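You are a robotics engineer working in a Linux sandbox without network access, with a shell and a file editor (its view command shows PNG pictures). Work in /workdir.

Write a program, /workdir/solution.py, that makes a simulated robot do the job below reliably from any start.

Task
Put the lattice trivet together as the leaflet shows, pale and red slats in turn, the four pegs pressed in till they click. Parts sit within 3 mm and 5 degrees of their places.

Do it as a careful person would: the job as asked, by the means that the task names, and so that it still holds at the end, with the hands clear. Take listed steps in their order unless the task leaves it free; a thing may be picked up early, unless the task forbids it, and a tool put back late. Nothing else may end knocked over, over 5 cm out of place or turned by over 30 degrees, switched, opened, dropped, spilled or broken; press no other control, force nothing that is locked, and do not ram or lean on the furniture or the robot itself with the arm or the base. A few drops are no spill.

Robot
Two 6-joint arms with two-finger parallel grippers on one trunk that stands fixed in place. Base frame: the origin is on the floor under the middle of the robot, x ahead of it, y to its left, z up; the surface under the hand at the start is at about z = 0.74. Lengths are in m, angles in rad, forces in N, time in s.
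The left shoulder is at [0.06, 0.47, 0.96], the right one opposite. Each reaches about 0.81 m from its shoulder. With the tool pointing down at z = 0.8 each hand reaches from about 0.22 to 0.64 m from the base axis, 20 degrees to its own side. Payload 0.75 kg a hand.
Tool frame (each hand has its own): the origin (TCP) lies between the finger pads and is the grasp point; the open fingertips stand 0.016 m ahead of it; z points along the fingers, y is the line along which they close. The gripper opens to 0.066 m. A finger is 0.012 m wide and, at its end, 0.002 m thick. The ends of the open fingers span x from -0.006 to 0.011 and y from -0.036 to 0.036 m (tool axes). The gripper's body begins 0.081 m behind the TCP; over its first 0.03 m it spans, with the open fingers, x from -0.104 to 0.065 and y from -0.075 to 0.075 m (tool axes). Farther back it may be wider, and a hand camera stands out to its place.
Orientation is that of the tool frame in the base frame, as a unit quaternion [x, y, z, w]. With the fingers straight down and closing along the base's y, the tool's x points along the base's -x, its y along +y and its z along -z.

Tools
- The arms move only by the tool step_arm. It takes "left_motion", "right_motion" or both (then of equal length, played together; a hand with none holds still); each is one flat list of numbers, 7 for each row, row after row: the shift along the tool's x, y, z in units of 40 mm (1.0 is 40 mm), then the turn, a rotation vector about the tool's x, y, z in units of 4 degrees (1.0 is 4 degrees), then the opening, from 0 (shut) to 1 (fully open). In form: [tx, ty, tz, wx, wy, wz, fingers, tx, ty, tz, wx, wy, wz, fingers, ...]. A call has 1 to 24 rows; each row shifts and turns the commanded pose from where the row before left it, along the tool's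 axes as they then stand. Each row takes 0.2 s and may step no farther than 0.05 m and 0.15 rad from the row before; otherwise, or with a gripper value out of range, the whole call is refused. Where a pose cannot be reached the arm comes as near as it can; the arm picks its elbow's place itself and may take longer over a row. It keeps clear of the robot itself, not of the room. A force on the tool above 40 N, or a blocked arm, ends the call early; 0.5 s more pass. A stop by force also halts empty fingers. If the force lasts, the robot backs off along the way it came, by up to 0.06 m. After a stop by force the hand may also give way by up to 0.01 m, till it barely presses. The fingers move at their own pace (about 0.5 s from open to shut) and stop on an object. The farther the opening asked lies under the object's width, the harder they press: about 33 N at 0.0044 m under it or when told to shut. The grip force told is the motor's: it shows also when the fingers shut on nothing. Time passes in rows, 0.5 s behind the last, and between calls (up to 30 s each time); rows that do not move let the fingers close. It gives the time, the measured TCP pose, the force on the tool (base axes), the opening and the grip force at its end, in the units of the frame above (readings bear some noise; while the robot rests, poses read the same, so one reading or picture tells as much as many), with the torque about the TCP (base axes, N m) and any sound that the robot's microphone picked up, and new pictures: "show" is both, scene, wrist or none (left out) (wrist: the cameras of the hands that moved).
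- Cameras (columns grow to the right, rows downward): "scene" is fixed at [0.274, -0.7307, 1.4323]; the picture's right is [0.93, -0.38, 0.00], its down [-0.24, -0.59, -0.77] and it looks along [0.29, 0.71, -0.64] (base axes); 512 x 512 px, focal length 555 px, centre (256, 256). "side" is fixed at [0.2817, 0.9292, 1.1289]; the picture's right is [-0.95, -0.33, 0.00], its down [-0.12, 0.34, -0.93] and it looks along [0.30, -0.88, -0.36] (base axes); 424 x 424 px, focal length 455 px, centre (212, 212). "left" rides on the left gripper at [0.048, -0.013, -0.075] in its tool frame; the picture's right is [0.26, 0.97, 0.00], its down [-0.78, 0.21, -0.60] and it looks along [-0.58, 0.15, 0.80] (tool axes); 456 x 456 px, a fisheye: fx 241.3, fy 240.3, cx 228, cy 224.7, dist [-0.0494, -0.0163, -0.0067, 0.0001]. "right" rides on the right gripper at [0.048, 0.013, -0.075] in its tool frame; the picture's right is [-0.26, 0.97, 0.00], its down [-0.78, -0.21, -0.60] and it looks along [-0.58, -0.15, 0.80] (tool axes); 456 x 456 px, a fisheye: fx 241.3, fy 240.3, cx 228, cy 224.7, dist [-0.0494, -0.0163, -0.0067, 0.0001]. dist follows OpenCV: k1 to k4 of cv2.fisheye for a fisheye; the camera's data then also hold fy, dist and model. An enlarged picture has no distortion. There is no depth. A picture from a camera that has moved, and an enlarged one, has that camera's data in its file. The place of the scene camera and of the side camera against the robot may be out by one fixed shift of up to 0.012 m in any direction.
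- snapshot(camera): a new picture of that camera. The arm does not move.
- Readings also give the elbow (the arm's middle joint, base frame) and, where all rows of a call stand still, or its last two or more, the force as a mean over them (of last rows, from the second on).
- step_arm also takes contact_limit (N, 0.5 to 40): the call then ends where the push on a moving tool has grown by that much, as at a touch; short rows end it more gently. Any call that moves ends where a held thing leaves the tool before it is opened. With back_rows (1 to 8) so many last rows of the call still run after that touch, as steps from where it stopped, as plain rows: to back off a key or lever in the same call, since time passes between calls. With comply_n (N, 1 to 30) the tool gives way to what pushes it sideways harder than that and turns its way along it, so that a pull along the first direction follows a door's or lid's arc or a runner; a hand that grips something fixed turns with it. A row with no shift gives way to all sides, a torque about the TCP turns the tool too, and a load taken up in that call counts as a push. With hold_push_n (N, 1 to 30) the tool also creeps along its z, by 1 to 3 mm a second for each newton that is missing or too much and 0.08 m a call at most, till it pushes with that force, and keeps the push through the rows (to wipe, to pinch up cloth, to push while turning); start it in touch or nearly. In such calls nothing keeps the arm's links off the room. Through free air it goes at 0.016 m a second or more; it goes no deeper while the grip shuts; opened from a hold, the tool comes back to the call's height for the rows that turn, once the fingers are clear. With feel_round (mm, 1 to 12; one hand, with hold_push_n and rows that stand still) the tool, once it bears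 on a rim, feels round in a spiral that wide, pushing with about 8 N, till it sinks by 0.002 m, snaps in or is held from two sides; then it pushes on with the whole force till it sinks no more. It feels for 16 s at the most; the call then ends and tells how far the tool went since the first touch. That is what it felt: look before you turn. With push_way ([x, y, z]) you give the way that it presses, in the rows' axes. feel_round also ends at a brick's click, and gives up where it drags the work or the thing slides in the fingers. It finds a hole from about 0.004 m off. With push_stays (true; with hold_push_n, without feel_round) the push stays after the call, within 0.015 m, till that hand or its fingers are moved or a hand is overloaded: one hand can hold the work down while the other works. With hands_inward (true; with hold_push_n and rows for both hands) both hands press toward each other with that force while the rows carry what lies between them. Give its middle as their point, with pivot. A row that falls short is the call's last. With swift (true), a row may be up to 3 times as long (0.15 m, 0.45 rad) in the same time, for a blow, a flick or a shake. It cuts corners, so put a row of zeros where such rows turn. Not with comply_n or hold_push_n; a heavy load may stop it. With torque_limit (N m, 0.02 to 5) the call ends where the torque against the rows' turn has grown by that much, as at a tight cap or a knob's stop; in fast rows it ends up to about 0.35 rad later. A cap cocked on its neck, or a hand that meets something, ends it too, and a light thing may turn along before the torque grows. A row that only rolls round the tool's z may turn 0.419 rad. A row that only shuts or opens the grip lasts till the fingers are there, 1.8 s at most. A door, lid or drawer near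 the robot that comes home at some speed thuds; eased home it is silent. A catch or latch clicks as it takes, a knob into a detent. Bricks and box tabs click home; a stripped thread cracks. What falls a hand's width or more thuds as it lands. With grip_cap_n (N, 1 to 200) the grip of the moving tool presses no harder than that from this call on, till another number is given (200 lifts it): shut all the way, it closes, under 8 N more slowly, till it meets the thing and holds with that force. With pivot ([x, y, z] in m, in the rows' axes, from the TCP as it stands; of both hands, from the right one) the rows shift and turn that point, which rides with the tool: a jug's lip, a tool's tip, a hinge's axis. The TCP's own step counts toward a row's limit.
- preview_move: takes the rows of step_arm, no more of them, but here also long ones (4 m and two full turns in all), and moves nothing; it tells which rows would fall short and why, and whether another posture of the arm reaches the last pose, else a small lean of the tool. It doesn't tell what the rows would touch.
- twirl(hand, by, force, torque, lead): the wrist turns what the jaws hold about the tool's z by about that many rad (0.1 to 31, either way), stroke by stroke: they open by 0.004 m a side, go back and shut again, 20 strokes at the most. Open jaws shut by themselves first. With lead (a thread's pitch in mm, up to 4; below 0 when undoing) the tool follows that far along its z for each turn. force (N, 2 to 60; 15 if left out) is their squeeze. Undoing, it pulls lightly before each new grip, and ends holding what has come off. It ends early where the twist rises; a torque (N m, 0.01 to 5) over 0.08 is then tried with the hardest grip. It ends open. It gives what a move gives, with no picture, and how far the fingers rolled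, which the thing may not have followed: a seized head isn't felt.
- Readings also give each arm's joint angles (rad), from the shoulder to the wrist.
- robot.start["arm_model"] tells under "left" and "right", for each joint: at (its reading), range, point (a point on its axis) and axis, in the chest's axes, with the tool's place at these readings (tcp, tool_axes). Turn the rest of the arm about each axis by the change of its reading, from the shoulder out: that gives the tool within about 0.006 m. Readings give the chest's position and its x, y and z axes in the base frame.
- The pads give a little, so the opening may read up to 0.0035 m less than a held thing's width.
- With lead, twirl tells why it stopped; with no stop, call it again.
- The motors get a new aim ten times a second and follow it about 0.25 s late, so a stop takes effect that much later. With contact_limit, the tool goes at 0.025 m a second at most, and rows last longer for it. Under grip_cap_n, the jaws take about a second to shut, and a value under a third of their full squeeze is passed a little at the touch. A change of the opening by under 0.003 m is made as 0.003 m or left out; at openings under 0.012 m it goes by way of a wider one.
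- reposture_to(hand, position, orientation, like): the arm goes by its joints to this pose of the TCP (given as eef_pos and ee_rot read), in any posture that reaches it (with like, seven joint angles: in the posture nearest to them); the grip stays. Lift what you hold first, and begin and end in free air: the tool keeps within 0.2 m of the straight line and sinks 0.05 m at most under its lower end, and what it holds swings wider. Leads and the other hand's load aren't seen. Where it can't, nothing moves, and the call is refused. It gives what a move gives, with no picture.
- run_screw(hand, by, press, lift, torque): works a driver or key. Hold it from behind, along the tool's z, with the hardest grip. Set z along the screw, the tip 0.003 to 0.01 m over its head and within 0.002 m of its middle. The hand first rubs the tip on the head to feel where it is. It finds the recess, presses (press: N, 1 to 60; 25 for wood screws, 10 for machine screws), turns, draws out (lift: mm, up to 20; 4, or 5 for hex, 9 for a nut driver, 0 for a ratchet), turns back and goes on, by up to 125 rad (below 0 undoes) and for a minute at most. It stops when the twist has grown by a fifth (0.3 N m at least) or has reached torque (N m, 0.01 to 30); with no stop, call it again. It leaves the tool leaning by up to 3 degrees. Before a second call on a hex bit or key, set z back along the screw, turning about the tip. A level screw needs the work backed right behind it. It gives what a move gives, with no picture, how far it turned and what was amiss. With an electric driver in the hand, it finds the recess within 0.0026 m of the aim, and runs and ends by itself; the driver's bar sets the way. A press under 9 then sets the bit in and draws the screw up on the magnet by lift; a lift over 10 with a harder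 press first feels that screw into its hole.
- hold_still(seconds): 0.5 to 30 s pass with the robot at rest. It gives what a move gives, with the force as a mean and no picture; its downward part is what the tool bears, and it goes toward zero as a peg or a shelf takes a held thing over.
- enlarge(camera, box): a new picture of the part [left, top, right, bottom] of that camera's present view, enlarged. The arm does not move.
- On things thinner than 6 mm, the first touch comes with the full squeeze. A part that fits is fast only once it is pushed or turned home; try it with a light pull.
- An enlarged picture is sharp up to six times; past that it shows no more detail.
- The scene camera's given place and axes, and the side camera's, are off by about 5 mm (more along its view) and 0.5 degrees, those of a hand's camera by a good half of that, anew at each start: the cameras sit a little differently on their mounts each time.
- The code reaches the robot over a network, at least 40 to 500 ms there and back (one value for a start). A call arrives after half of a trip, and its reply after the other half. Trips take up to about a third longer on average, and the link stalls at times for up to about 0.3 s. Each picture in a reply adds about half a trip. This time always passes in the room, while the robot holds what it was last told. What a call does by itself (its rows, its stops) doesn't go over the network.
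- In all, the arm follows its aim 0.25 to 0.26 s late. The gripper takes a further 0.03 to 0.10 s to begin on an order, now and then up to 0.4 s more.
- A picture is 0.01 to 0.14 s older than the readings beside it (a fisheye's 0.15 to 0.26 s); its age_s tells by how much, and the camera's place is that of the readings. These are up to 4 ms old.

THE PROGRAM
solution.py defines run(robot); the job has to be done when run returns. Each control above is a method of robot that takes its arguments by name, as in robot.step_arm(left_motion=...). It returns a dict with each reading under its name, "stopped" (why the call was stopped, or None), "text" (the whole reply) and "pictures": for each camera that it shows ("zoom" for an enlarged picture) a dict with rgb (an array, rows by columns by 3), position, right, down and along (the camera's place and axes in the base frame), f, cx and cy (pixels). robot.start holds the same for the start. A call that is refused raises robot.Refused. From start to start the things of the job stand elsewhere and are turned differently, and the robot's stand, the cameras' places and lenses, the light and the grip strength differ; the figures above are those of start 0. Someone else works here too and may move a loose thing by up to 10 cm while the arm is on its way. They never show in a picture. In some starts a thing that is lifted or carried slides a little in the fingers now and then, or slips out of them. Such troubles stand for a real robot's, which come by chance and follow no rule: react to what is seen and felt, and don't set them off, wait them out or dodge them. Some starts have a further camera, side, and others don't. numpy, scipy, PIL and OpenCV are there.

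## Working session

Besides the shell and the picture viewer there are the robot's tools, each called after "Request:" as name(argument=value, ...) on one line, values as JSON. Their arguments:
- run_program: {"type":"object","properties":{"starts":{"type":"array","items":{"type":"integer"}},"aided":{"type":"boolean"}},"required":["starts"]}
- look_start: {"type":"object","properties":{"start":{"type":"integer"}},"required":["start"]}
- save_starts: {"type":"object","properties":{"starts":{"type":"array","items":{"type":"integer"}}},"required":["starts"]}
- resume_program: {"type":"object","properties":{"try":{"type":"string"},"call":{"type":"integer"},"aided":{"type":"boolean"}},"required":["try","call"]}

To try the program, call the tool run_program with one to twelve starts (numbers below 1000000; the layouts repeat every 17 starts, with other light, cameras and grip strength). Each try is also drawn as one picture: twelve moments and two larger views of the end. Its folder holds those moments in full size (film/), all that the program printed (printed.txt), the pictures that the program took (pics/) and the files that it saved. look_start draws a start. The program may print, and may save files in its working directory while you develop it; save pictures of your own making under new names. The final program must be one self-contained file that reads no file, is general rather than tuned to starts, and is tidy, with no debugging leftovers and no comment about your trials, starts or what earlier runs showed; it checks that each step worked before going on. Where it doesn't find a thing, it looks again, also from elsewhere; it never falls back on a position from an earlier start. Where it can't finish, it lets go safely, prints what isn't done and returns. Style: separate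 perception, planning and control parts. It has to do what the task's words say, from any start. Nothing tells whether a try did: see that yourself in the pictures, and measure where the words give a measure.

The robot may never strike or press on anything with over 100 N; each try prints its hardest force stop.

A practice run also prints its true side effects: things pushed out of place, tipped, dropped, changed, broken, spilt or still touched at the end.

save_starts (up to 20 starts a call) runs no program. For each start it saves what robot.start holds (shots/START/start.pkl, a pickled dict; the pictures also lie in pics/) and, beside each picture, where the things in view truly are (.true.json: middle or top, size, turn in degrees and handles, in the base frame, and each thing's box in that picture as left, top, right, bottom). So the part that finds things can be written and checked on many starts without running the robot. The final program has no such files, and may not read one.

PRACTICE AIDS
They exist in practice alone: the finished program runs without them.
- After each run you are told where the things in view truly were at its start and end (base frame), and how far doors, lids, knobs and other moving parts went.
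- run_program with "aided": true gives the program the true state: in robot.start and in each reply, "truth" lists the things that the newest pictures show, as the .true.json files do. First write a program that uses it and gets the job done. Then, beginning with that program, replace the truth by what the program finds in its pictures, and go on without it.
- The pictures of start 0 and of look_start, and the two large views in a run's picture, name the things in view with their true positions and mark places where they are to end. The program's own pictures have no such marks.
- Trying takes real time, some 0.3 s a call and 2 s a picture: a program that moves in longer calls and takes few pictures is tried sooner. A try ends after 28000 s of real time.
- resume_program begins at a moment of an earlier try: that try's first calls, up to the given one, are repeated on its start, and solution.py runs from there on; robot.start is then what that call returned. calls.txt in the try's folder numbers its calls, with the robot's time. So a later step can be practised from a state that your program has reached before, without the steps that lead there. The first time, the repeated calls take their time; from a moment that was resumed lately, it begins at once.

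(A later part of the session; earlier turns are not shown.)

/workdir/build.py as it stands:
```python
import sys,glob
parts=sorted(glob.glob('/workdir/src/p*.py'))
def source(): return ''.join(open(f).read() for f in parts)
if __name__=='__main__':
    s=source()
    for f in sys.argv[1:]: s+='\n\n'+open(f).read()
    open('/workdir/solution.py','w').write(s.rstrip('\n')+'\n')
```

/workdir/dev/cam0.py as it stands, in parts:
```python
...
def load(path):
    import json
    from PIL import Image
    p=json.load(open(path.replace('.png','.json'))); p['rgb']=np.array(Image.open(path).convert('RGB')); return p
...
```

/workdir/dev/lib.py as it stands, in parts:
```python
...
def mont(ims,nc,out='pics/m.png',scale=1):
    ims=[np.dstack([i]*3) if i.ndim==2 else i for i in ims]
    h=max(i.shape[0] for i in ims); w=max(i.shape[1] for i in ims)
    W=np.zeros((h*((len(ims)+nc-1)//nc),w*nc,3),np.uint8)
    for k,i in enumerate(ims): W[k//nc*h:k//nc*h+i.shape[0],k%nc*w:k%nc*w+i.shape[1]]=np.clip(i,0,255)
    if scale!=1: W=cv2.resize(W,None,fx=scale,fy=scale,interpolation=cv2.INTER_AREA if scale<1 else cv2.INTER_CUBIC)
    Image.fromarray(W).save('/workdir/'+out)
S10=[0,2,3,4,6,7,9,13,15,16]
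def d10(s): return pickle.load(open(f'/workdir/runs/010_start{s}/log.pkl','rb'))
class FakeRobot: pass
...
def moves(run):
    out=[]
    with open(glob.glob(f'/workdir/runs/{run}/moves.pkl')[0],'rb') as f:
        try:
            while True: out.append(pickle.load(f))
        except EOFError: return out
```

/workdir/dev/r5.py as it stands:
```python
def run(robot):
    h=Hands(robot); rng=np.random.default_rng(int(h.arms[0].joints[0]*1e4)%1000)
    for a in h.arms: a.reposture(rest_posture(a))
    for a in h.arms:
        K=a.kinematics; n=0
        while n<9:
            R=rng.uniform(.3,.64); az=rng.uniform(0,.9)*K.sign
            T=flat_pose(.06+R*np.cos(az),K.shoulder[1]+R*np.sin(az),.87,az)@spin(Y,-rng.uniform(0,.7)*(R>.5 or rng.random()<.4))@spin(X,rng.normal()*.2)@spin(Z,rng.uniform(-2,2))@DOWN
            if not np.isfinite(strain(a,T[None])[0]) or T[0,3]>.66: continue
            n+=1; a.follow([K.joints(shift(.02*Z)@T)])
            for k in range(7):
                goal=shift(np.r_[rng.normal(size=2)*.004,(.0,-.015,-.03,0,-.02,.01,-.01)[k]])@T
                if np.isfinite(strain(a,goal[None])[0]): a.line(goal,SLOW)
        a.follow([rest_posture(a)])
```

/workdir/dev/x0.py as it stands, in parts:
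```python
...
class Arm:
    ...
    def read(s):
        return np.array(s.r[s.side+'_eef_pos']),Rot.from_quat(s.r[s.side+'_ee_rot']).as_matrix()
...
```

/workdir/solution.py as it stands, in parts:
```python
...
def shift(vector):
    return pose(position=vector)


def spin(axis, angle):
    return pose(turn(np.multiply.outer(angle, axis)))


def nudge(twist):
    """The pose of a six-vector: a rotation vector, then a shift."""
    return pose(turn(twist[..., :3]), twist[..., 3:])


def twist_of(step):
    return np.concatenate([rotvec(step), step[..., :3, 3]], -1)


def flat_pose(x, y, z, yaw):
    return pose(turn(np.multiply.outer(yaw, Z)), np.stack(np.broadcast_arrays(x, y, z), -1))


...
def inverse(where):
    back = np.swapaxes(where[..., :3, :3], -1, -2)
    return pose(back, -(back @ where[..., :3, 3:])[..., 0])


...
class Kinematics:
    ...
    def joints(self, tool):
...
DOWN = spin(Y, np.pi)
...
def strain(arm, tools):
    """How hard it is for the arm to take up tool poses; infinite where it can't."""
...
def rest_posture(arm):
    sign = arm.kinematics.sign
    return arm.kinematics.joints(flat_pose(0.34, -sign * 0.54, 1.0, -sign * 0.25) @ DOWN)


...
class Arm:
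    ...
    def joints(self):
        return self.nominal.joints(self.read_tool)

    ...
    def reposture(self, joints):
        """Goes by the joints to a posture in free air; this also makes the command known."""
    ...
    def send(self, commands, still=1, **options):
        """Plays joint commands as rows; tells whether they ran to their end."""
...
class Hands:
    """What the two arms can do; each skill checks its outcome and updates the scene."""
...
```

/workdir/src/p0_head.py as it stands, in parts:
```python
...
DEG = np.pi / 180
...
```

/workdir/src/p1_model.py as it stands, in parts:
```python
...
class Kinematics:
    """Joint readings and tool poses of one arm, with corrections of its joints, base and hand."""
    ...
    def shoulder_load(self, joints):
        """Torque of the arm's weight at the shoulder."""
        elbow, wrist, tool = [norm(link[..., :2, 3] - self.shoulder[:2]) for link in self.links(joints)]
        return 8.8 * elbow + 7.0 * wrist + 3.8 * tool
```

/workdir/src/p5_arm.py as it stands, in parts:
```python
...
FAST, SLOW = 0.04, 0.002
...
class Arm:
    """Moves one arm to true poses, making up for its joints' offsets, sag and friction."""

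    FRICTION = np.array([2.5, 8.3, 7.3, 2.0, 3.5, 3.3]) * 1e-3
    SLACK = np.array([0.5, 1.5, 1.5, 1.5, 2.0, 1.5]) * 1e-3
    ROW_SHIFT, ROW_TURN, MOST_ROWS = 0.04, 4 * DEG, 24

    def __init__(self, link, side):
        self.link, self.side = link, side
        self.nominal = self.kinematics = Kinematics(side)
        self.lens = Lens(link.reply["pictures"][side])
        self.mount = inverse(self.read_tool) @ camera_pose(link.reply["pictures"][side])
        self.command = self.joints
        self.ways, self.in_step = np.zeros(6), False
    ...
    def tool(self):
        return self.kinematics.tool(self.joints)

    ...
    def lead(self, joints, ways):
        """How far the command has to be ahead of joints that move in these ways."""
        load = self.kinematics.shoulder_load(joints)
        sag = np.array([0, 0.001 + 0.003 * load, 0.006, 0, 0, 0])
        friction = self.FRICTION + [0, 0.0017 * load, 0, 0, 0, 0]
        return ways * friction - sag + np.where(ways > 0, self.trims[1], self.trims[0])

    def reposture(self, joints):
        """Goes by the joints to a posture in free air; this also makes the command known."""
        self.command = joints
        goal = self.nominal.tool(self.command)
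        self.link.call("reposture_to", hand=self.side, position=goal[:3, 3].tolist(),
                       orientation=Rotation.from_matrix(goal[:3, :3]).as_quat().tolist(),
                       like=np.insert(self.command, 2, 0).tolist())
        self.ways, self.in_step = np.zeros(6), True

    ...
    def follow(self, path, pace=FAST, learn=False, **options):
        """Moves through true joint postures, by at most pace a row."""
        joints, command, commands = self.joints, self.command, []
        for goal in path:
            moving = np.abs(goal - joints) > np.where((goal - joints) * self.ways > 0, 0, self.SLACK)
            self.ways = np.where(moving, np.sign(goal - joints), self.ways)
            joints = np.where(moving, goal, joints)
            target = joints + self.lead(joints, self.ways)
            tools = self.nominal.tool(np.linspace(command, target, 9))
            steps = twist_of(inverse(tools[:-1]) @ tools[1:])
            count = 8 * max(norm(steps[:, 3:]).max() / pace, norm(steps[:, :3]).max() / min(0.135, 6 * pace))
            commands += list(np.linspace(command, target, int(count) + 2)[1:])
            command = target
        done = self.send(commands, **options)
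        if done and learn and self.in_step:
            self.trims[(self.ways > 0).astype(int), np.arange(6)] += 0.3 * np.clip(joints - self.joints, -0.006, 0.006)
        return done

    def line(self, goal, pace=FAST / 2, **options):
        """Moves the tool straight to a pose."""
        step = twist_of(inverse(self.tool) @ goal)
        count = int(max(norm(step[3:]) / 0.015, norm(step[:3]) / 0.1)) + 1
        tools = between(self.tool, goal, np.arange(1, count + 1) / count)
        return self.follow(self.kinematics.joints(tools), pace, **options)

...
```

Request:
run_program(starts=[1,9,4])

```text
start 1: the program ran to its end; ended at 668 s after 185 calls; force stops 0; side effects: none; picture: runs/023_start1/film.png
truly, at the start (base frame, m): trivet frame middle [0.539, -0.002, 0.752], turned 15.0 degrees; long dark runner middle [0.535, 0.201, 0.76], turned 0.0 degrees; long dark runner middle [0.535, 0.245, 0.76], turned 0.0 degrees; long dark runner middle [0.535, 0.289, 0.76], turned 0.0 degrees; pale slat middle [0.4, -0.278, 0.763], turned -95.0 degrees; red slat middle [0.537, -0.29, 0.763], turned -95.0 degrees; pale slat middle [0.446, -0.282, 0.763], turned -95.0 degrees; red slat middle [0.583, -0.295, 0.763], turned -95.0 degrees; pale slat middle [0.486, -0.351, 0.763], turned -80.0 degrees; end bar middle [0.55, 0.339, 0.756], turned -90.0 degrees; end bar middle [0.655, -0.323, 0.756], turned -30.0 degrees; brass peg middle [0.414, 0.38, 0.757], turned -107.0 degrees; brass peg middle [0.52, 0.395, 0.77], turned 90.0 degrees; brass peg middle [0.555, 0.448, 0.747], turned 121.0 degrees; brass peg middle [0.697, 0.379, 0.757], turned -141.0 degrees; slat board middle [0.534, -0.29, 0.745], turned -95.0 degrees
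truly, at the end (base frame, m): trivet frame middle [0.539, -0.002, 0.752], turned 15.0 degrees; long dark runner middle [0.535, 0.201, 0.76], turned 0.0 degrees; long dark runner middle [0.535, 0.245, 0.76], turned 0.0 degrees; long dark runner middle [0.535, 0.289, 0.76], turned 0.0 degrees; pale slat middle [0.4, -0.278, 0.763], turned -95.0 degrees; red slat middle [0.537, -0.29, 0.763], turned -95.0 degrees; pale slat middle [0.446, -0.282, 0.763], turned -95.0 degrees; red slat middle [0.583, -0.295, 0.763], turned -95.0 degrees; pale slat middle [0.486, -0.351, 0.763], turned -80.0 degrees; end bar middle [0.55, 0.339, 0.756], turned -90.0 degrees; end bar middle [0.655, -0.323, 0.756], turned -30.0 degrees; brass peg middle [0.414, 0.38, 0.757], turned -107.0 degrees; brass peg middle [0.52, 0.395, 0.77], turned 90.0 degrees; brass peg middle [0.555, 0.448, 0.747], turned 121.0 degrees; brass peg middle [0.697, 0.379, 0.757], turned -141.0 degrees; yellow t-shirt middle [0.669, -0.535, 0.775], its own corners (two of the hem, then the upper outer ends) [[0.588, -0.53, 0.742], [0.664, -0.512, 0.741], [0.685, -0.633, 0.741], [0.608, -0.462, 0.743]], the middle of its top edge [0.761, -0.587, 0.742], 17% lying open

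start 9: the program ran to its end; ended at 696 s after 186 calls; force stops 0; side effects: none; picture: runs/023_start9/film.png
truly, at the start (base frame, m): trivet frame middle [0.548, 0.012, 0.752], turned 166.0 degrees; long dark runner middle [0.585, 0.201, 0.76], turned 0.0 degrees; long dark runner middle [0.585, 0.245, 0.76], turned 0.0 degrees; long dark runner middle [0.585, 0.289, 0.76], turned 0.0 degrees; pale slat middle [0.524, -0.183, 0.763], turned -8.0 degrees; red slat middle [0.598, -0.295, 0.763], turned -92.0 degrees; pale slat middle [0.5, -0.321, 0.763], turned 78.0 degrees; red slat middle [0.641, -0.315, 0.763], turned 77.0 degrees; pale slat middle [0.552, -0.293, 0.763], turned -92.0 degrees; end bar middle [0.6, 0.339, 0.756], turned -90.0 degrees; end bar middle [0.763, -0.334, 0.755], turned 112.0 degrees; brass peg middle [0.443, 0.445, 0.747], turned 62.0 degrees; brass peg middle [0.57, 0.395, 0.77], turned 90.0 degrees; brass peg middle [0.637, 0.442, 0.747], turned -146.0 degrees; brass peg middle [0.773, 0.397, 0.752], turned -45.0 degrees; runner board middle [0.6, 0.297, 0.759], turned -90.0 degrees
truly, at the end (base frame, m): trivet frame middle [0.548, 0.012, 0.752], turned 166.0 degrees; long dark runner middle [0.585, 0.201, 0.76], turned 0.0 degrees; long dark runner middle [0.585, 0.245, 0.76], turned 0.0 degrees; long dark runner middle [0.585, 0.289, 0.76], turned 0.0 degrees; pale slat middle [0.524, -0.183, 0.763], turned -8.0 degrees; red slat middle [0.598, -0.295, 0.763], turned -92.0 degrees; pale slat middle [0.5, -0.321, 0.763], turned 78.0 degrees; red slat middle [0.641, -0.315, 0.763], turned 77.0 degrees; pale slat middle [0.552, -0.293, 0.763], turned -92.0 degrees; end bar middle [0.6, 0.339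, 0.756], turned -90.0 degrees; end bar middle [0.763, -0.334, 0.755], turned 112.0 degrees; brass peg middle [0.443, 0.445, 0.747], turned 62.0 degrees; brass peg middle [0.57, 0.395, 0.77], turned 90.0 degrees; brass peg middle [0.637, 0.442, 0.747], turned -146.0 degrees; brass peg middle [0.773, 0.397, 0.752], turned -45.0 degrees; slat board middle [0.595, -0.295, 0.745], turned -92.0 degrees

start 4: the program ran to its end; ended at 727 s after 198 calls; force stops 0; side effects: none; picture: runs/023_start4/film.png
truly, at the start (base frame, m): trivet frame middle [0.449, 0.009, 0.752], turned 147.0 degrees; long dark runner middle [0.694, 0.285, 0.76], turned -91.0 degrees; long dark runner middle [0.535, 0.245, 0.76], turned 0.0 degrees; long dark runner middle [0.535, 0.289, 0.76], turned 0.0 degrees; pale slat middle [0.415, -0.297, 0.763], turned -90.0 degrees; red slat middle [0.553, -0.297, 0.763], turned -90.0 degrees; pale slat middle [0.461, -0.297, 0.763], turned -90.0 degrees; red slat middle [0.585, -0.27, 0.763], turned 92.0 degrees; pale slat middle [0.506, -0.228, 0.763], turned -93.0 degrees; end bar middle [0.55, 0.339, 0.756], turned -90.0 degrees; end bar middle [0.719, -0.327, 0.756], turned -131.0 degrees; brass peg middle [0.377, 0.396, 0.752], turned -173.0 degrees; brass peg middle [0.455, 0.195, 0.757], turned 79.0 degrees; brass peg middle [0.576, 0.468, 0.747], turned 172.0 degrees; brass peg middle [0.545, 0.439, 0.747], turned -26.0 degrees; slat board middle [0.55, -0.297, 0.745], turned -90.0 degrees
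truly, at the end (base frame, m): trivet frame middle [0.449, 0.009, 0.752], turned 147.0 degrees; long dark runner middle [0.694, 0.285, 0.76], turned -91.0 degrees; long dark runner middle [0.535, 0.245, 0.76], turned 0.0 degrees; long dark runner middle [0.535, 0.289, 0.76], turned 0.0 degrees; pale slat middle [0.415, -0.297, 0.763], turned -90.0 degrees; red slat middle [0.553, -0.297, 0.763], turned -90.0 degrees; pale slat middle [0.461, -0.297, 0.763], turned -90.0 degrees; red slat middle [0.585, -0.27, 0.763], turned 92.0 degrees; pale slat middle [0.506, -0.228, 0.763], turned -93.0 degrees; end bar middle [0.55, 0.339, 0.756], turned -90.0 degrees; end bar middle [0.719, -0.327, 0.756], turned -131.0 degrees; brass peg middle [0.377, 0.396, 0.752], turned -173.0 degrees; brass peg middle [0.455, 0.195, 0.757], turned 79.0 degrees; brass peg middle [0.576, 0.468, 0.747], turned 172.0 degrees; brass peg middle [0.545, 0.439, 0.747], turned -26.0 degrees; runner board middle [0.55, 0.297, 0.759], turned -90.0 degrees
```

```bash
cd /workdir/dev; cat > m5.py <<'EOF'
from lib import *
np.set_printoptions(precision=1)
for run in sorted(glob.glob('/workdir/runs/023_*')):
  M=moves(run.split('/')[-1])
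  for side in('left','right'):
    D=[d for d in M if d['side']==side and d['kw']['pace']==SLOW and d['done']]; K=Kinematics(side)
    q=np.array([d['q1'] for d in D]); lead=np.array([d['c1']-d['q1'] for d in D])*1000; w=np.array([d['w1'] for d in D]); load=K.shoulder_load(q); E=np.array([d['err'] for d in D])*1000
    print(run[-8:],side,len(D),'rms',np.sqrt((E**2).mean(0)))
    out=''
    for j in range(6):
        A=np.c_[w[:,j],np.ones(len(D))] if j!=1 else np.c_[w[:,j],np.ones(len(D)),w[:,j]*(load-7),load-7]
        c=np.linalg.lstsq(A,lead[:,j],rcond=None)[0]; out+=f' j{j}{c}~{(lead[:,j]-A@c).std():.1f}'
    print('   ',out)
EOF
python3 m5.py
```

```text
3_start1 left 63 rms [4.6 5.6 5.1 2.2 1.8 2.3]
     j0[2.7 2. ]~2.2 j1[ 20.3 -25.9   1.3  -2.5]~3.3 j2[ 7.2 -7.6]~5.9 j3[ 1.8 -2.4]~3.6 j4[2.6 0.3]~4.1 j5[2.1 0.4]~6.1
3_start1 right 63 rms [6.3 5.3 7.8 1.5 1.8 1.1]
     j0[ 2.8 -0.6]~4.3 j1[ 21.  -21.9   1.5  -1.1]~3.4 j2[ 5.3 -4.5]~5.7 j3[5.2 7.3]~11.9 j4[ 2.4 -3.9]~6.1 j5[  4.7 -12.9]~12.5
3_start4 left 63 rms [5.7 5.1 5.7 2.4 1.8 1.9]
     j0[ 3.3 -4.2]~4.1 j1[ 19.4 -18.    1.7  -1.1]~5.6 j2[ 8.3 -7.9]~9.0 j3[4.5 6.2]~7.9 j4[ 3.7 -1.8]~7.2 j5[ 3.9 -5.9]~7.1
3_start4 right 63 rms [10.   4.9  2.9  1.7  2.9  3.8]
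     j0[ 1.7 -0.3]~2.4 j1[ 18.9 -13.4   1.6  -4.1]~7.9 j2[  5.9 -11. ]~5.7 j3[ 5.8 -2.7]~19.2 j4[  1.8 -12.2]~7.0 j5[7.2 3.1]~19.6
3_start9 left 63 rms [4.5 9.5 3.2 3.3 2.  3.8]
     j0[2.8 2.4]~2.9 j1[ 19.  -27.2   1.8  -1.8]~4.3 j2[  6.2 -12. ]~4.9 j3[ 3.3 -6.4]~5.7 j4[4.8 6.9]~5.2 j5[0.5 7.7]~7.9
3_start9 right 63 rms [4.9 4.7 4.  1.2 1.5 2.2]
     j0[ 2.4 -2.6]~3.0 j1[ 19.6 -27.8   1.2  -4.8]~2.8 j2[ 7.3 -5.9]~4.3 j3[2.5 0.8]~5.5 j4[ 2.1 -0.2]~5.3 j5[3.1 0.1]~5.8
```

```bash
cd /workdir/dev; cat > m6.py <<'EOF'
from lib import *
np.set_printoptions(precision=1)
I=lambda v:' '.join(f'{x*1000:4.0f}' for x in v)
M=moves(sys.argv[1]); side=sys.argv[2]; K=Kinematics(side)
for d in [d for d in M if d['side']==side][:int(sys.argv[3])]:
    print(d['n'],'F' if d['kw']['pace']>.01 else ' ',I(d['q1']-d['path'][-1]),'|',I(d['err']),'|',I(d['path'][-1]-d['q0']) if d['kw']['pace']<.01 else d['q1'])
EOF
python3 m6.py 023_start1 right 56
```

```text
93 F    3    3   -4   -2    3    3 |   -3    1   -1   -1   -0    1 | [ 0.7  0.3  1.9  0.3  0.9 -1.6]
94      2    2   -0   -7    0    7 |   -3    5    0    1    0    1 |   -8   29   34   19  -60  -34
95     -1    2    2   -6   -2    4 |   -2    5    1    2    1    1 |    0   35    3   19  -39  -22
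96      3   -0    2   -8   -0    8 |   -3    5    0    0    1    1 |   -2   30    9   22  -38  -28
97      4    5   -7   -6    4    7 |   -4    4   -1   -1   -1    1 |    1  -73   -8  -19   74   33
99      3    2   -2   -6   -4    5 |    3    4   -2   -0   -1    0 |   -4   53   -4   21  -49  -28
100      1   -1    8   -2   -9    1 |    3    2    1    1    1    1 |   -2  -79    3  -17   76   29
101      3    4   -5   -4    1    7 |   -2    3    1   -0   -1    1 |    1   66  -28   14  -33  -18
102 F    3    2    3   -1   -2    3 |    2    1   -3    1    1    1 | [ 0.8  0.   2.2 -0.4  1.   0.7]
103      2    5   -5    9    6   -5 |   -1    9   -2    1    2    0 |  -12   39   28  -18  -67   24
104      6    4   -4   -2    7    8 |    6    2    1    0    1   -0 |   14   10   52  -24  -58   50
105      5    4   -8   -3    7   10 |    5   -2    4   -1    1   -1 |  -30   50   -2  -19  -57   -1
106      2    2   -6    4    6   -0 |   -0    3    1   -0    1   -1 |   29  -58  -55   46  109  -41
107      3    3   -3    4    4    4 |   -0    4    3    0    1   -0 |  -39   36   43  -34  -86    8
108      3    7   -9    4    8    2 |    1    6    3   -1    2   -0 |   11  -71  -36   30   99  -45
110      3    3   -4    3    9    5 |    3    6    4    1    0   -0 |    6   27   52  -23  -76   42
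111 F    5   -2    0   -6    7   12 |    4    6    4    1    1   -1 | [ 0.6  0.1  2.1 -0.1  1.  -0.2]
112      3   -0   -4    1    4   10 |   -0   -0    7   -1    1   -1 |  -25   71  -12    1  -66  -23
113      3    1   -0   -7    2   17 |    5    4    9    0    0    0 |    1   21   39   -6  -59    3
114     10    0   -2   -7    6   24 |    5    4    9   -1    2   -1 |   14   10   52   -0  -63   11
115      7    5   -6   -3    8   13 |    1    7    4   -1    2   -0 |  -21  -48  -62   19  104  -53
117      8    5   -7   -5   12   24 |    2   10   13   -1    1   -0 |   -3   22   55   -5  -83    4
118     11    9  -12   -4   15   19 |    1   11    7   -2    2   -0 |   12  -56  -50   16   97  -22
120      8    4   -5   -8    7   18 |    6    7    4   -1    1   -0 |  -18   34   37   -3  -83  -16
121 F    8    5   -6  -37    3   47 |   10    1    5   -0    1    1 | [0.6 0.2 2.  0.  0.4 0.2]
122      5    5   -5  -39   11   40 |   11    9   -0    1   -0    1 |  -11   41   19   48  -62  -60
123      6    4   -7  -53   11   57 |   12    7    1    0    0    1 |  -10   17   36   57  -63  -63
124      2    2   -5  -44   13   48 |   10    8    4    0   -1    0 |   -4   35   10   59  -53  -62
125      4    4   -8  -20   11   30 |    5    7    7   -0    1    1 |   13  -64  -26    1   80    7
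127      7    1   -0  -56   10   66 |   13    9    6    2    0    0 |  -16   49    8   47  -64  -66
128      7    2   -8  -22   12   25 |    5    5   -1   -0    2   -0 |    5  -68  -20   24   77  -23
130      3   -3    5  -32   11   31 |   10   13   -2    4   -1   -1 |  -20   54    2   50  -62  -63
131 F   -0   -5    1   -5    7   10 |    5   -2    7   -0   -1   -2 | [ 0.4  0.4  1.6 -0.1  0.8  1.1]
132      3   -4    4  -14    6   21 |    8   -5    8    1   -2   -1 |   16   29   32   -9  -63   19
133      3   -7   10  -11    2   19 |    7   -3    8    1   -3   -1 |  -12   15   35   12  -56  -25
134      3   -5   -3  -14   13   19 |    8   -5    6   -1   -0   -3 |  -17   46  -21   14  -32  -33
135      1   -4    3   -7    9    8 |    9   -1    2    0   -2   -1 |    5  -23  -65   21   82  -23
137     -3   -4    5   -4    7    4 |   10    1    4   -1   -4   -1 |   -7   35   19    4  -63   -8
139     -3    0   -7   -5   13   10 |    8   -1   10   -2   -1   -1 |   -2  -56  -16   14   62  -21
141     -2   -1    1   -7    5   10 |    7   -3    6   -1   -2   -0 |   17   29   33   -8  -67   16
143 F    4   -2    6  -16   -5   16 |    6  -10    3    0   -2    1 | [0.7 0.4 1.6 0.2 0.9 1.1]
144     -2    1    1  -15    3   12 |   10   -7    5   -2   -3    1 |   -4   39    6   23  -44  -27
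145     -0    1   -0  -14   -1   17 |    6   -9    7   -2   -1    1 |    2   19   22   22  -46  -23
146      0    1    2  -13   -4   19 |    4   -8    9   -2   -1    1 |   -0   27   10   22  -36  -28
147     -2    5  -12   -9   10   13 |    5   -4    8   -3    1   -1 |    4  -63  -10   -1   73    4
149     -0   -0   -1  -15    2   16 |    6   -8    5   -2   -1   -0 |  -16   20   47   26  -66  -50
151     -1    4   -9  -14    9   16 |    8   -7    7   -3   -0   -0 |   11  -28  -65   -5   90   21
153     -2    5  -11  -11    9   16 |    7   -5   10   -3    0   -0 |   -3   47   -3   22  -47  -30
154 F   -0  -18   31   -5  -15   11 |    7   -0   12    4    1   -1 | [ 0.   0.6  1.2  0.1  1.2 -0.5]
155     -2   -5    4   -6   -8   12 |   10   -5   11   -0   -2   -2 |  -12   40   -0    9  -34  -32
156     -1   -7   11   -6   -5    6 |    6    2    6    2   -1   -1 |   15   24   15    8  -31   -5
157     -4   -7    9   -2   -2    8 |    2    1   12    2   -2   -1 |   -4   43  -25    8  -16  -15
158     -5   -7   16   -2   -7    6 |    2    3   12    4   -2    0 |    0  -56    1   -1   55   -4
160     -3   -8   10   -6   -5    8 |    6    0   10    2   -2   -2 |   10   44  -14    4  -33   -8
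161     -2   -6   13   -4   -7    4 |    4    2    6    2   -1    0 |   -5  -22  -60    1   85   -4
163     -2   -2   -1   -4   -5    3 |    7   -5    3   -1   -2   -1 |   14   37    1    6  -39   -0
```

```bash
cd /workdir; python3 - <<'EOF'
p='src/p5_arm.py'; s=open(p).read()
s=s.replace("tolist())\n        self.ways, self.in_step = np.zeros(6), True","tolist())\n        self.in_step = True")
open(p,'w').write(s)
EOF
sed -i 's/n+=1; a.follow(\[K.joints(shift(.02\*Z)@T)\])/n+=1; a.follow([K.joints(shift(.02*Z)@T)]); a.reposture(a.command)/; s/(.0,-.015,-.03,0,-.02,.01,-.01)\[k\]/(.0,-.015,-.03,0,-.02)[k]/; s/range(7)/range(5)/' dev/r5.py
python3 build.py dev/harness.py dev/r5.py; python3 -m py_compile solution.py; sed -i "s/023_\*/'+sys.argv[1]+'_*/" dev/m5.py
```

```text
(no output)
```

Request:
run_program(starts=[9,4])

```text
start 9: the program ran to its end; ended at 496 s after 149 calls; force stops 0; side effects: none; picture: runs/024_start9/film.png
truly, at the start (base frame, m): trivet frame middle [0.548, 0.012, 0.752], turned 166.0 degrees; long dark runner middle [0.585, 0.201, 0.76], turned 0.0 degrees; long dark runner middle [0.585, 0.245, 0.76], turned 0.0 degrees; long dark runner middle [0.585, 0.289, 0.76], turned 0.0 degrees; pale slat middle [0.524, -0.183, 0.763], turned -8.0 degrees; red slat middle [0.598, -0.295, 0.763], turned -92.0 degrees; pale slat middle [0.5, -0.321, 0.763], turned 78.0 degrees; red slat middle [0.641, -0.315, 0.763], turned 77.0 degrees; pale slat middle [0.552, -0.293, 0.763], turned -92.0 degrees; end bar middle [0.6, 0.339, 0.756], turned -90.0 degrees; end bar middle [0.763, -0.334, 0.755], turned 112.0 degrees; brass peg middle [0.443, 0.445, 0.747], turned 62.0 degrees; brass peg middle [0.57, 0.395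, 0.77], turned 90.0 degrees; brass peg middle [0.637, 0.442, 0.747], turned -146.0 degrees; brass peg middle [0.773, 0.397, 0.752], turned -45.0 degrees; runner board middle [0.6, 0.297, 0.759], turned -90.0 degrees
truly, at the end (base frame, m): trivet frame middle [0.548, 0.012, 0.752], turned 166.0 degrees; long dark runner middle [0.585, 0.201, 0.76], turned 0.0 degrees; long dark runner middle [0.585, 0.245, 0.76], turned 0.0 degrees; long dark runner middle [0.585, 0.289, 0.76], turned 0.0 degrees; pale slat middle [0.524, -0.183, 0.763], turned -8.0 degrees; red slat middle [0.598, -0.295, 0.763], turned -92.0 degrees; pale slat middle [0.5, -0.321, 0.763], turned 78.0 degrees; red slat middle [0.641, -0.315, 0.763], turned 77.0 degrees; pale slat middle [0.552, -0.293, 0.763], turned -92.0 degrees; end bar middle [0.6, 0.339, 0.756], turned -90.0 degrees; end bar middle [0.763, -0.334, 0.755], turned 112.0 degrees; brass peg middle [0.443, 0.445, 0.747], turned 62.0 degrees; brass peg middle [0.57, 0.395, 0.77], turned 90.0 degrees; brass peg middle [0.637, 0.442, 0.747], turned -146.0 degrees; brass peg middle [0.773, 0.397, 0.752], turned -45.0 degrees; slat board middle [0.595, -0.295, 0.745], turned -92.0 degrees

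start 4: the program ran to its end; ended at 490 s after 148 calls; force stops 0; side effects: none; picture: runs/024_start4/film.png
truly, at the start (base frame, m): trivet frame middle [0.449, 0.009, 0.752], turned 147.0 degrees; long dark runner middle [0.694, 0.285, 0.76], turned -91.0 degrees; long dark runner middle [0.535, 0.245, 0.76], turned 0.0 degrees; long dark runner middle [0.535, 0.289, 0.76], turned 0.0 degrees; pale slat middle [0.415, -0.297, 0.763], turned -90.0 degrees; red slat middle [0.553, -0.297, 0.763], turned -90.0 degrees; pale slat middle [0.461, -0.297, 0.763], turned -90.0 degrees; red slat middle [0.585, -0.27, 0.763], turned 92.0 degrees; pale slat middle [0.506, -0.228, 0.763], turned -93.0 degrees; end bar middle [0.55, 0.339, 0.756], turned -90.0 degrees; end bar middle [0.719, -0.327, 0.756], turned -131.0 degrees; brass peg middle [0.377, 0.396, 0.752], turned -173.0 degrees; brass peg middle [0.455, 0.195, 0.757], turned 79.0 degrees; brass peg middle [0.576, 0.468, 0.747], turned 172.0 degrees; brass peg middle [0.545, 0.439, 0.747], turned -26.0 degrees; slat board middle [0.55, -0.297, 0.745], turned -90.0 degrees
truly, at the end (base frame, m): trivet frame middle [0.449, 0.009, 0.752], turned 147.0 degrees; long dark runner middle [0.694, 0.285, 0.76], turned -91.0 degrees; long dark runner middle [0.535, 0.245, 0.76], turned 0.0 degrees; long dark runner middle [0.535, 0.289, 0.76], turned 0.0 degrees; pale slat middle [0.415, -0.297, 0.763], turned -90.0 degrees; red slat middle [0.553, -0.297, 0.763], turned -90.0 degrees; pale slat middle [0.461, -0.297, 0.763], turned -90.0 degrees; red slat middle [0.585, -0.27, 0.763], turned 92.0 degrees; pale slat middle [0.506, -0.228, 0.763], turned -93.0 degrees; end bar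 middle [0.55, 0.339, 0.756], turned -90.0 degrees; end bar middle [0.719, -0.327, 0.756], turned -131.0 degrees; brass peg middle [0.377, 0.396, 0.752], turned -173.0 degrees; brass peg middle [0.455, 0.195, 0.757], turned 79.0 degrees; brass peg middle [0.576, 0.468, 0.747], turned 172.0 degrees; brass peg middle [0.545, 0.439, 0.747], turned -26.0 degrees; yellow t-shirt middle [0.669, -0.535, 0.775], its own corners (two of the hem, then the upper outer ends) [[0.589, -0.53, 0.742], [0.664, -0.512, 0.741], [0.686, -0.633, 0.741], [0.609, -0.462, 0.743]], the middle of its top edge [0.761, -0.587, 0.742], 17% lying open
```

```bash
cd /workdir/dev; python3 m5.py 024; python3 m6.py 024_start9 left 24
```

```text
4_start4 left 45 rms [5.8 4.  3.1 1.2 1.4 1.7]
     j0[2.  0.9]~2.7 j1[ 20.  -25.5   2.2  -3.8]~3.2 j2[ 5.6 -4.6]~5.7 j3[ 2.9 -1.5]~7.4 j4[ 2.3 -1.8]~6.1 j5[3.2 2.5]~9.9
4_start4 right 45 rms [3.4 3.7 2.5 1.4 1.2 1.5]
     j0[ 2.5 -0.3]~2.0 j1[ 19.1 -24.3   1.9  -3.6]~2.6 j2[ 5.5 -6.5]~4.4 j3[2.8 0. ]~6.3 j4[3.2 1.3]~3.7 j5[2.8 0.4]~7.3
4_start9 left 45 rms [3.8 4.8 2.8 1.  1.  1.5]
     j0[ 2.5 -0.8]~1.9 j1[ 20.  -24.3   2.   -2.6]~1.9 j2[ 6.5 -5.8]~3.9 j3[2.9 0.5]~4.3 j4[ 3.6 -1.1]~4.7 j5[ 2.1 -0.6]~5.4
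4_start9 right 45 rms [4.4 3.8 3.  0.8 1.  1.2]
     j0[ 2.6 -0.1]~1.5 j1[ 20.1 -24.6   1.8  -2.8]~2.6 j2[ 7.9 -5. ]~4.2 j3[1.8 0.9]~8.1 j4[ 2.5 -0.8]~5.0 j5[3.5 0.4]~8.2
2 F    0    6   -5   -9    8    4 |    9    9    1    2   -1    2 | [ 0.   0.7  1.2  0.4  0.9 -1.5]
4      1    6   -5   -8    8    2 |    8    7    4    1   -1    2 |    5   19   30   22  -57  -20
5     -1    4    2    3    2   -6 |    7   -0    1    1   -2    2 |   -5    3   44   25  -50  -30
6      4    3   -5   -7   -1   10 |   -1    3   -1   -1    0    1 |   16   31  -13   -1  -29   11
7      2   -2   10   -6   -8    6 |   -0    5   -2    1   -2    1 |   -6  -33  -48  -19   78   28
9      2   -1    5   -8   -3    6 |    1    7    0    1   -1    1 |  -23   41  -11   25  -20  -47
11 F    1    6   -6    1    5    3 |    2    5   -3   -1   -1    1 | [ 0.6  0.6  1.3 -0.   1.2 -0.1]
13      0    3    8    3   -0   -0 |    4   10    0    3   -1    4 |    1   38   -1   -2  -42   -1
14      1    3   -3    3    5    2 |    4    4   -3    0   -1    0 |   -2  -10   59   -3  -60    1
15     -3    1   -3    1    7   -5 |    2    5    2    1    1   -0 |   16   42  -22   -4  -24   15
16     -2    5   -7    1    7   -3 |    2    5   -0   -0    1    1 |   -8  -18  -74   -0   87   -7
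18     -0    3   -8    1    8   -0 |    1    3   -0   -1   -0   -1 |   14  -29  123   -2  -98   17
19 F    3    5   -8   -5    6    0 |   -0    5    4   -1    0    0 | [ 0.2  0.6  1.3 -0.   1.3 -0.9]
21      1    3    5   -2   -6   -2 |    0    3    4    0   -1    3 |    9   27   26    3  -52   14
23      1    1    7   -1  -10   -3 |   -2   -1    4   -0   -1    2 |  -14   18   13    2  -33   -9
24     -2    1    3    7   -8   -6 |    1   -7    1   -1   -0    1 |    8  -12   69   -0  -54   15
25     -3    3    0    4   -6   -5 |    1   -4    2   -0    1    2 |   -9  -14  -90   -5  107   -8
26     -1    0    4   -1   -6   -2 |   -2   -1    2    1    0    1 |   19   18   35   -5  -50   24
28 F   -1   -0    2   -1   -0    1 |   -1   -0   -2   -0    1    0 | [0.4 0.4 1.8 0.4 0.6 1. ]
30     -1    2   -0   -1    6    2 |   -7    3   -3    0    2    1 |   11   33   24   29  -58  -27
31     -0    4    1    2    5   -7 |   -8    5    4    1    2    1 |  -12   28    9   41  -39  -56
32     -0    4   -3   -5   10    6 |  -10    5   -2    0    2    1 |    5   42  -18   18  -33  -13
33     -1    0    3    6    4   -1 |   -4    5   -5    1    2    0 |    4  -91   29  -47   44   55
35     -1    1    3    4    4   -2 |   -6    4   -3    1    2    1 |    4   66  -33   19  -37  -25
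```

```bash
cd /workdir/dev; cat > m7.py <<'EOF'
from lib import *
np.set_printoptions(precision=2)
G=[]
for run in sorted(glob.glob('/workdir/runs/024_*')):
  M=moves(run.split('/')[-1])
  for side in('left','right'):
    for d in [d for d in M if d['side']==side]:
        if d['kw']['pace']>.01: G.append([])
        G[-1].append(d)
G=[g for g in G if len(g)==6]
E=np.array([[d['err'] for d in g] for g in G])*1000; print(E.shape,'mean',E[:,1:].mean((0,1)))
for k in range(6): print(k,np.sqrt((E[:,k]**2).mean(0)), 'corr prev',[round(np.corrcoef(E[:,k,i],E[:,k-1,i])[0,1],2) for i in range(6)] if k else '')
for gain in (0,.3,.5,.7,1):
    b=np.zeros((len(G),6)); R=[]
    for k in range(6):
        if k: R.append(E[:,k]-b)
        b=b+gain*(E[:,k]-b)*(1 if k else .6)
    R=np.array(R); print(gain,np.sqrt((R**2).mean((0,1))),np.sqrt((R[1:3]**2).mean((0,1))))
EOF
python3 m7.py
```

```text
(36, 6, 6) mean [ 0.58  1.87  0.28  0.31 -0.14  1.12]
0 [3.71 4.24 2.68 1.41 1.36 1.28] corr prev 
1 [3.87 3.85 3.12 1.21 1.26 1.48] corr prev [np.float64(0.44), np.float64(0.41), np.float64(0.3), np.float64(0.35), np.float64(0.52), np.float64(0.01)]
2 [4.73 3.96 2.67 1.01 1.15 1.81] corr prev [np.float64(0.68), np.float64(0.58), np.float64(0.45), np.float64(0.61), np.float64(0.62), np.float64(0.04)]
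3 [4.17 3.92 2.39 0.98 1.08 1.48] corr prev [np.float64(0.53), np.float64(0.35), np.float64(0.25), np.float64(0.17), np.float64(0.39), np.float64(0.1)]
4 [4.41 3.99 3.11 1.07 1.17 1.09] corr prev [np.float64(0.57), np.float64(0.44), np.float64(0.37), np.float64(0.05), np.float64(0.58), np.float64(0.02)]
5 [4.83 4.66 2.86 1.28 1.16 1.55] corr prev [np.float64(0.6), np.float64(0.51), np.float64(0.28), np.float64(0.34), np.float64(0.46), np.float64(0.31)]
0 [4.41 4.09 2.84 1.12 1.17 1.5 ] [4.46 3.94 2.53 0.99 1.12 1.65]
0.3 [3.61 3.3  2.82 1.01 0.96 1.18] [3.65 3.13 2.47 0.89 0.93 1.27]
0.5 [3.55 3.25 2.88 1.04 0.97 1.18] [3.53 3.03 2.6  0.92 0.94 1.21]
0.7 [3.63 3.33 2.97 1.1  1.02 1.22] [3.62 3.11 2.78 0.98 1.   1.24]
1 [3.92 3.6  3.19 1.23 1.12 1.35] [3.96 3.35 3.09 1.1  1.13 1.41]
```

```bash
cd /workdir/dev; cat > m8.py <<'EOF'
from lib import *
np.set_printoptions(precision=2)
D=[d for run in sorted(glob.glob('/workdir/runs/024_*')) for d in moves(run.split('/')[-1]) if d['kw']['pace']<.01]
C=np.array([Kinematics(d['side']).tool(d['c1']) for d in D]); E=np.array([d['err'] for d in D])
Eb=np.c_[(C[:,:3,:3]@E[:,:3,None])[...,0],(C[:,:3,:3]@E[:,3:,None])[...,0]]
r=Rotation.from_matrix(C[:,:3,:3])
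def corr(a,b): return (a*b).sum()/np.sqrt((a*a).sum()*(b*b).sum())
for name,f,g,steps in (('quat',r.as_quat(),Rotation.from_quat,(.002,.005,.01,.02)),('rotvec',r.as_rotvec(),Rotation.from_rotvec,(.005,.01,.02,DEG)),('xyz',r.as_euler('xyz'),lambda e:Rotation.from_euler('xyz',e),(.005,.01,.02,DEG))):
    print(name,[round(corr((r.inv()*g(np.round(f/s)*s)).as_rotvec(),E[:,:3]),2) for s in steps])
print('pos',[round(corr(np.round(C[:,:3,3]/s)*s-C[:,:3,3],Eb[:,3:]),2) for s in (.001,.002,.0025,.003,.004,.005)])
Q=np.array([d['q1']-d['path'][-1] for d in D]); print(np.corrcoef(Q.T)); print(Q.std(0)*1000); print(np.corrcoef(E.T))
dq=np.array([d['path'][-1]-d['q0'] for d in D])
for j in range(6): print(j,[round(np.corrcoef(Q[:,j],np.sign(dq[:,k]))[0,1],2) for k in range(6)])
EOF
python3 m8.py
```

```text
quat [np.float64(0.12), np.float64(0.0), np.float64(0.07), np.float64(-0.05)]
rotvec [np.float64(0.08), np.float64(-0.07), np.float64(0.04), np.float64(-0.04)]
xyz [np.float64(0.05), np.float64(-0.01), np.float64(-0.01), np.float64(-0.11)]
pos [np.float64(0.03), np.float64(-0.03), np.float64(0.01), np.float64(-0.04), np.float64(-0.09), np.float64(0.0)]
[[ 1.   -0.02  0.08 -0.43  0.07  0.55]
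 [-0.02  1.   -0.6  -0.05  0.48  0.02]
 [ 0.08 -0.6   1.   -0.02 -0.73  0.05]
 [-0.43 -0.05 -0.02  1.   -0.02 -0.9 ]
 [ 0.07  0.48 -0.73 -0.02  1.    0.03]
 [ 0.55  0.02  0.05 -0.9   0.03  1.  ]]
[2.16 2.84 4.88 6.8  5.11 7.96]
[[ 1.   -0.1   0.07  0.04 -0.61 -0.18]
 [-0.1   1.   -0.05  0.51  0.03  0.17]
 [ 0.07 -0.05  1.   -0.06 -0.06 -0.02]
 [ 0.04  0.51 -0.06  1.   -0.05  0.17]
 [-0.61  0.03 -0.06 -0.05  1.    0.12]
 [-0.18  0.17 -0.02  0.17  0.12  1.  ]]
0 [np.float64(0.03), np.float64(-0.04), np.float64(-0.0), np.float64(0.16), np.float64(0.06), np.float64(-0.14)]
1 [np.float64(0.08), np.float64(0.19), np.float64(0.01), np.float64(-0.08), np.float64(-0.21), np.float64(0.03)]
2 [np.float64(-0.08), np.float64(0.11), np.float64(0.13), np.float64(0.03), np.float64(-0.04), np.float64(-0.02)]
3 [np.float64(-0.03), np.float64(-0.05), np.float64(-0.01), np.float64(-0.15), np.float64(0.07), np.float64(0.06)]
4 [np.float64(0.12), np.float64(-0.14), np.float64(-0.1), np.float64(-0.02), np.float64(0.09), np.float64(0.0)]
5 [np.float64(0.02), np.float64(0.04), np.float64(0.03), np.float64(0.05), np.float64(-0.05), np.float64(0.02)]
```

```bash
cd /workdir; cat > dev/r5.py <<'EOF'
def run(robot):
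    h=Hands(robot); a,b=h.arms; L=[]
    b.reposture(rest_posture(b)); K=a.kinematics
    T=flat_pose(.36,.10,.86,np.arctan2(-.37,.30))@DOWN; a.reposture(K.joints(T))
    for ax,st in ((0,.0015),(1,.0015),(2,.0015),(4,.0003),(3,.0003),(5,.0003)):
        v=0
        for d in [1]*24+[-1]*24:
            v+=d*st; w=np.zeros(6); w[ax]=v; a.send([K.joints(T@nudge(w))],still=0); L.append((ax,v,twist_of(inverse(T)@a.tool)))
    pickle.dump(L,open('log.pkl','wb'))
EOF
python3 build.py dev/harness.py dev/r5.py; python3 -m py_compile solution.py
```

```text
(no output)
```

Request:
run_program(starts=[1])

```text
start 1: the program ran to its end; ended at 246 s after 290 calls; force stops 0; side effects: none; picture: runs/025_start1/film.png
truly, at the start (base frame, m): trivet frame middle [0.539, -0.002, 0.752], turned 15.0 degrees; long dark runner middle [0.535, 0.201, 0.76], turned 0.0 degrees; long dark runner middle [0.535, 0.245, 0.76], turned 0.0 degrees; long dark runner middle [0.535, 0.289, 0.76], turned 0.0 degrees; pale slat middle [0.4, -0.278, 0.763], turned -95.0 degrees; red slat middle [0.537, -0.29, 0.763], turned -95.0 degrees; pale slat middle [0.446, -0.282, 0.763], turned -95.0 degrees; red slat middle [0.583, -0.295, 0.763], turned -95.0 degrees; pale slat middle [0.486, -0.351, 0.763], turned -80.0 degrees; end bar middle [0.55, 0.339, 0.756], turned -90.0 degrees; end bar middle [0.655, -0.323, 0.756], turned -30.0 degrees; brass peg middle [0.414, 0.38, 0.757], turned -107.0 degrees; brass peg middle [0.52, 0.395, 0.77], turned 90.0 degrees; brass peg middle [0.555, 0.448, 0.747], turned 121.0 degrees; brass peg middle [0.697, 0.379, 0.757], turned -141.0 degrees; slat board middle [0.534, -0.29, 0.745], turned -95.0 degrees
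truly, at the end (base frame, m): trivet frame middle [0.539, -0.002, 0.752], turned 15.0 degrees; long dark runner middle [0.535, 0.201, 0.76], turned 0.0 degrees; long dark runner middle [0.535, 0.245, 0.76], turned 0.0 degrees; long dark runner middle [0.535, 0.289, 0.76], turned 0.0 degrees; pale slat middle [0.4, -0.278, 0.763], turned -95.0 degrees; red slat middle [0.537, -0.29, 0.763], turned -95.0 degrees; pale slat middle [0.446, -0.282, 0.763], turned -95.0 degrees; red slat middle [0.583, -0.295, 0.763], turned -95.0 degrees; pale slat middle [0.486, -0.351, 0.763], turned -80.0 degrees; end bar middle [0.55, 0.339, 0.756], turned -90.0 degrees; end bar middle [0.655, -0.323, 0.756], turned -30.0 degrees; brass peg middle [0.414, 0.38, 0.757], turned -107.0 degrees; brass peg middle [0.52, 0.395, 0.77], turned 90.0 degrees; brass peg middle [0.555, 0.448, 0.747], turned 121.0 degrees; brass peg middle [0.697, 0.379, 0.757], turned -141.0 degrees; runner board middle [0.55, 0.297, 0.759], turned -90.0 degrees
```

```bash
cd /workdir/dev; cat > m9.py <<'EOF'
from lib import *
L=pickle.load(open(glob.glob('/workdir/runs/'+sys.argv[1]+'/log.pkl')[0],'rb'))
ims=[]
for ax in dict.fromkeys(l[0] for l in L):
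    S=[l for l in L if l[0]==ax]; v=np.array([l[1] for l in S]); t=np.array([l[2] for l in S]); t=t-t[0]
    im=np.full((260,400,3),255,np.uint8); x=np.arange(len(S))*8+5
    def pl(y,c): cv2.polylines(im,[np.c_[x,210-y].astype(np.int32)],False,c)
    pl(v*(5000 if ax<3 else 25000),(0,0,0))
    for k,c in enumerate([(255,0,0),(0,170,0),(0,0,255),(255,160,160),(140,220,140),(150,150,255)]): pl(t[:,k]*(5000 if k<3 else 25000),c)
    cv2.putText(im,f'axis {ax}',(5,15),0,.5,(0,0,0)); ims.append(im)
mont(ims,3)
EOF
python3 m9.py 025_start1
```

```text
(no output)
```

View /workdir/pics/m.png

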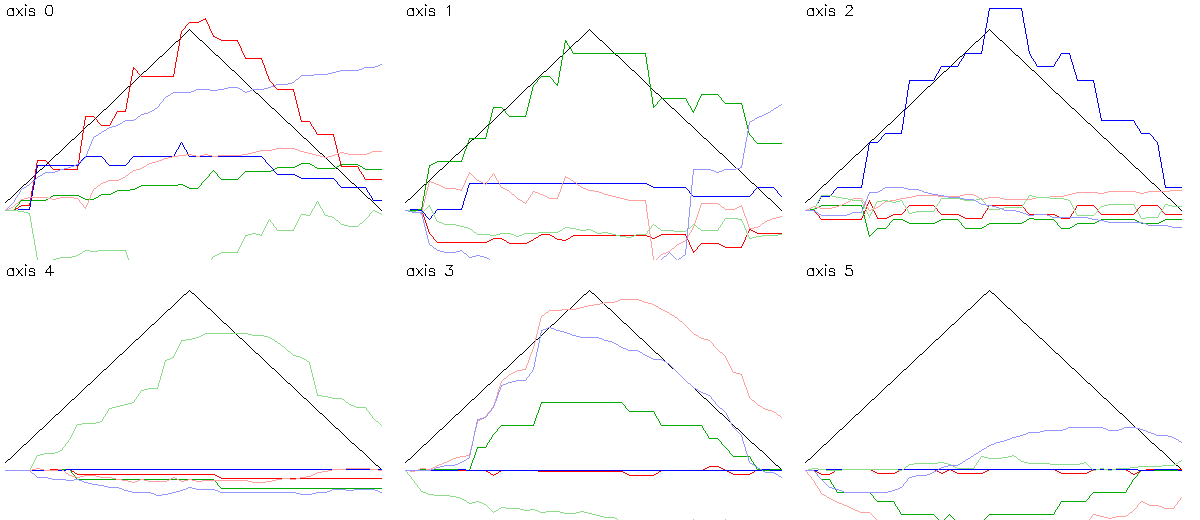

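```bash
cd /workdir; python3 - <<'EOF'
p='src/p5_arm.py'; s=open(p).read()
s=s.replace('''        done = self.send(commands, **options)
''','''        if pace <= SLOW:
            commands = [row + self.QUIVER * (-1) ** i for i, row in enumerate(commands + [command])] + [command]
        done = self.send(commands, **options)
''')
s=s.replace("    ROW_SHIFT,","    QUIVER = np.array([0, 0, 0, 0, 0, 0.01])\n    ROW_SHIFT,")
open(p,'w').write(s)
EOF
cat > dev/r5.py <<'EOF'
def run(robot):
    h=Hands(robot); rng=np.random.default_rng(int(h.arms[0].joints[0]*1e4)%1000)
    for a in h.arms: a.reposture(rest_posture(a))
    for a in h.arms:
        K=a.kinematics; n=0
        while n<14:
            R=rng.uniform(.3,.64); az=rng.uniform(0,.9)*K.sign
            T=flat_pose(.06+R*np.cos(az),K.shoulder[1]+R*np.sin(az),.87,az)@spin(Y,-rng.uniform(0,.7)*(R>.5 or rng.random()<.4))@spin(X,rng.normal()*.2)@spin(Z,rng.uniform(-2,2))@DOWN
            if not np.isfinite(strain(a,T[None])[0]) or T[0,3]>.66: continue
            n+=1; a.follow([K.joints(shift(.02*Z)@T)])
            for k in range(5):
                goal=shift(np.r_[rng.normal(size=2)*.004,(.0,-.015,-.03,0,-.02)[k]])@T
                if np.isfinite(strain(a,goal[None])[0]): a.line(goal,SLOW)
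        a.follow([rest_posture(a)])
EOF
python3 build.py dev/harness.py dev/r5.py; python3 -m py_compile solution.py; sed -i "s/024_\*/'+sys.argv[1]+'_*/; s/\[round(np.corrcoef(E\[:,k,i\],E\[:,k-1,i\])\[0,1\],2) for i in range(6)\]/np.array([np.corrcoef(E[:,k,i],E[:,k-1,i])[0,1] for i in range(6)])/" dev/m7.py
```

```text
(no output)
```

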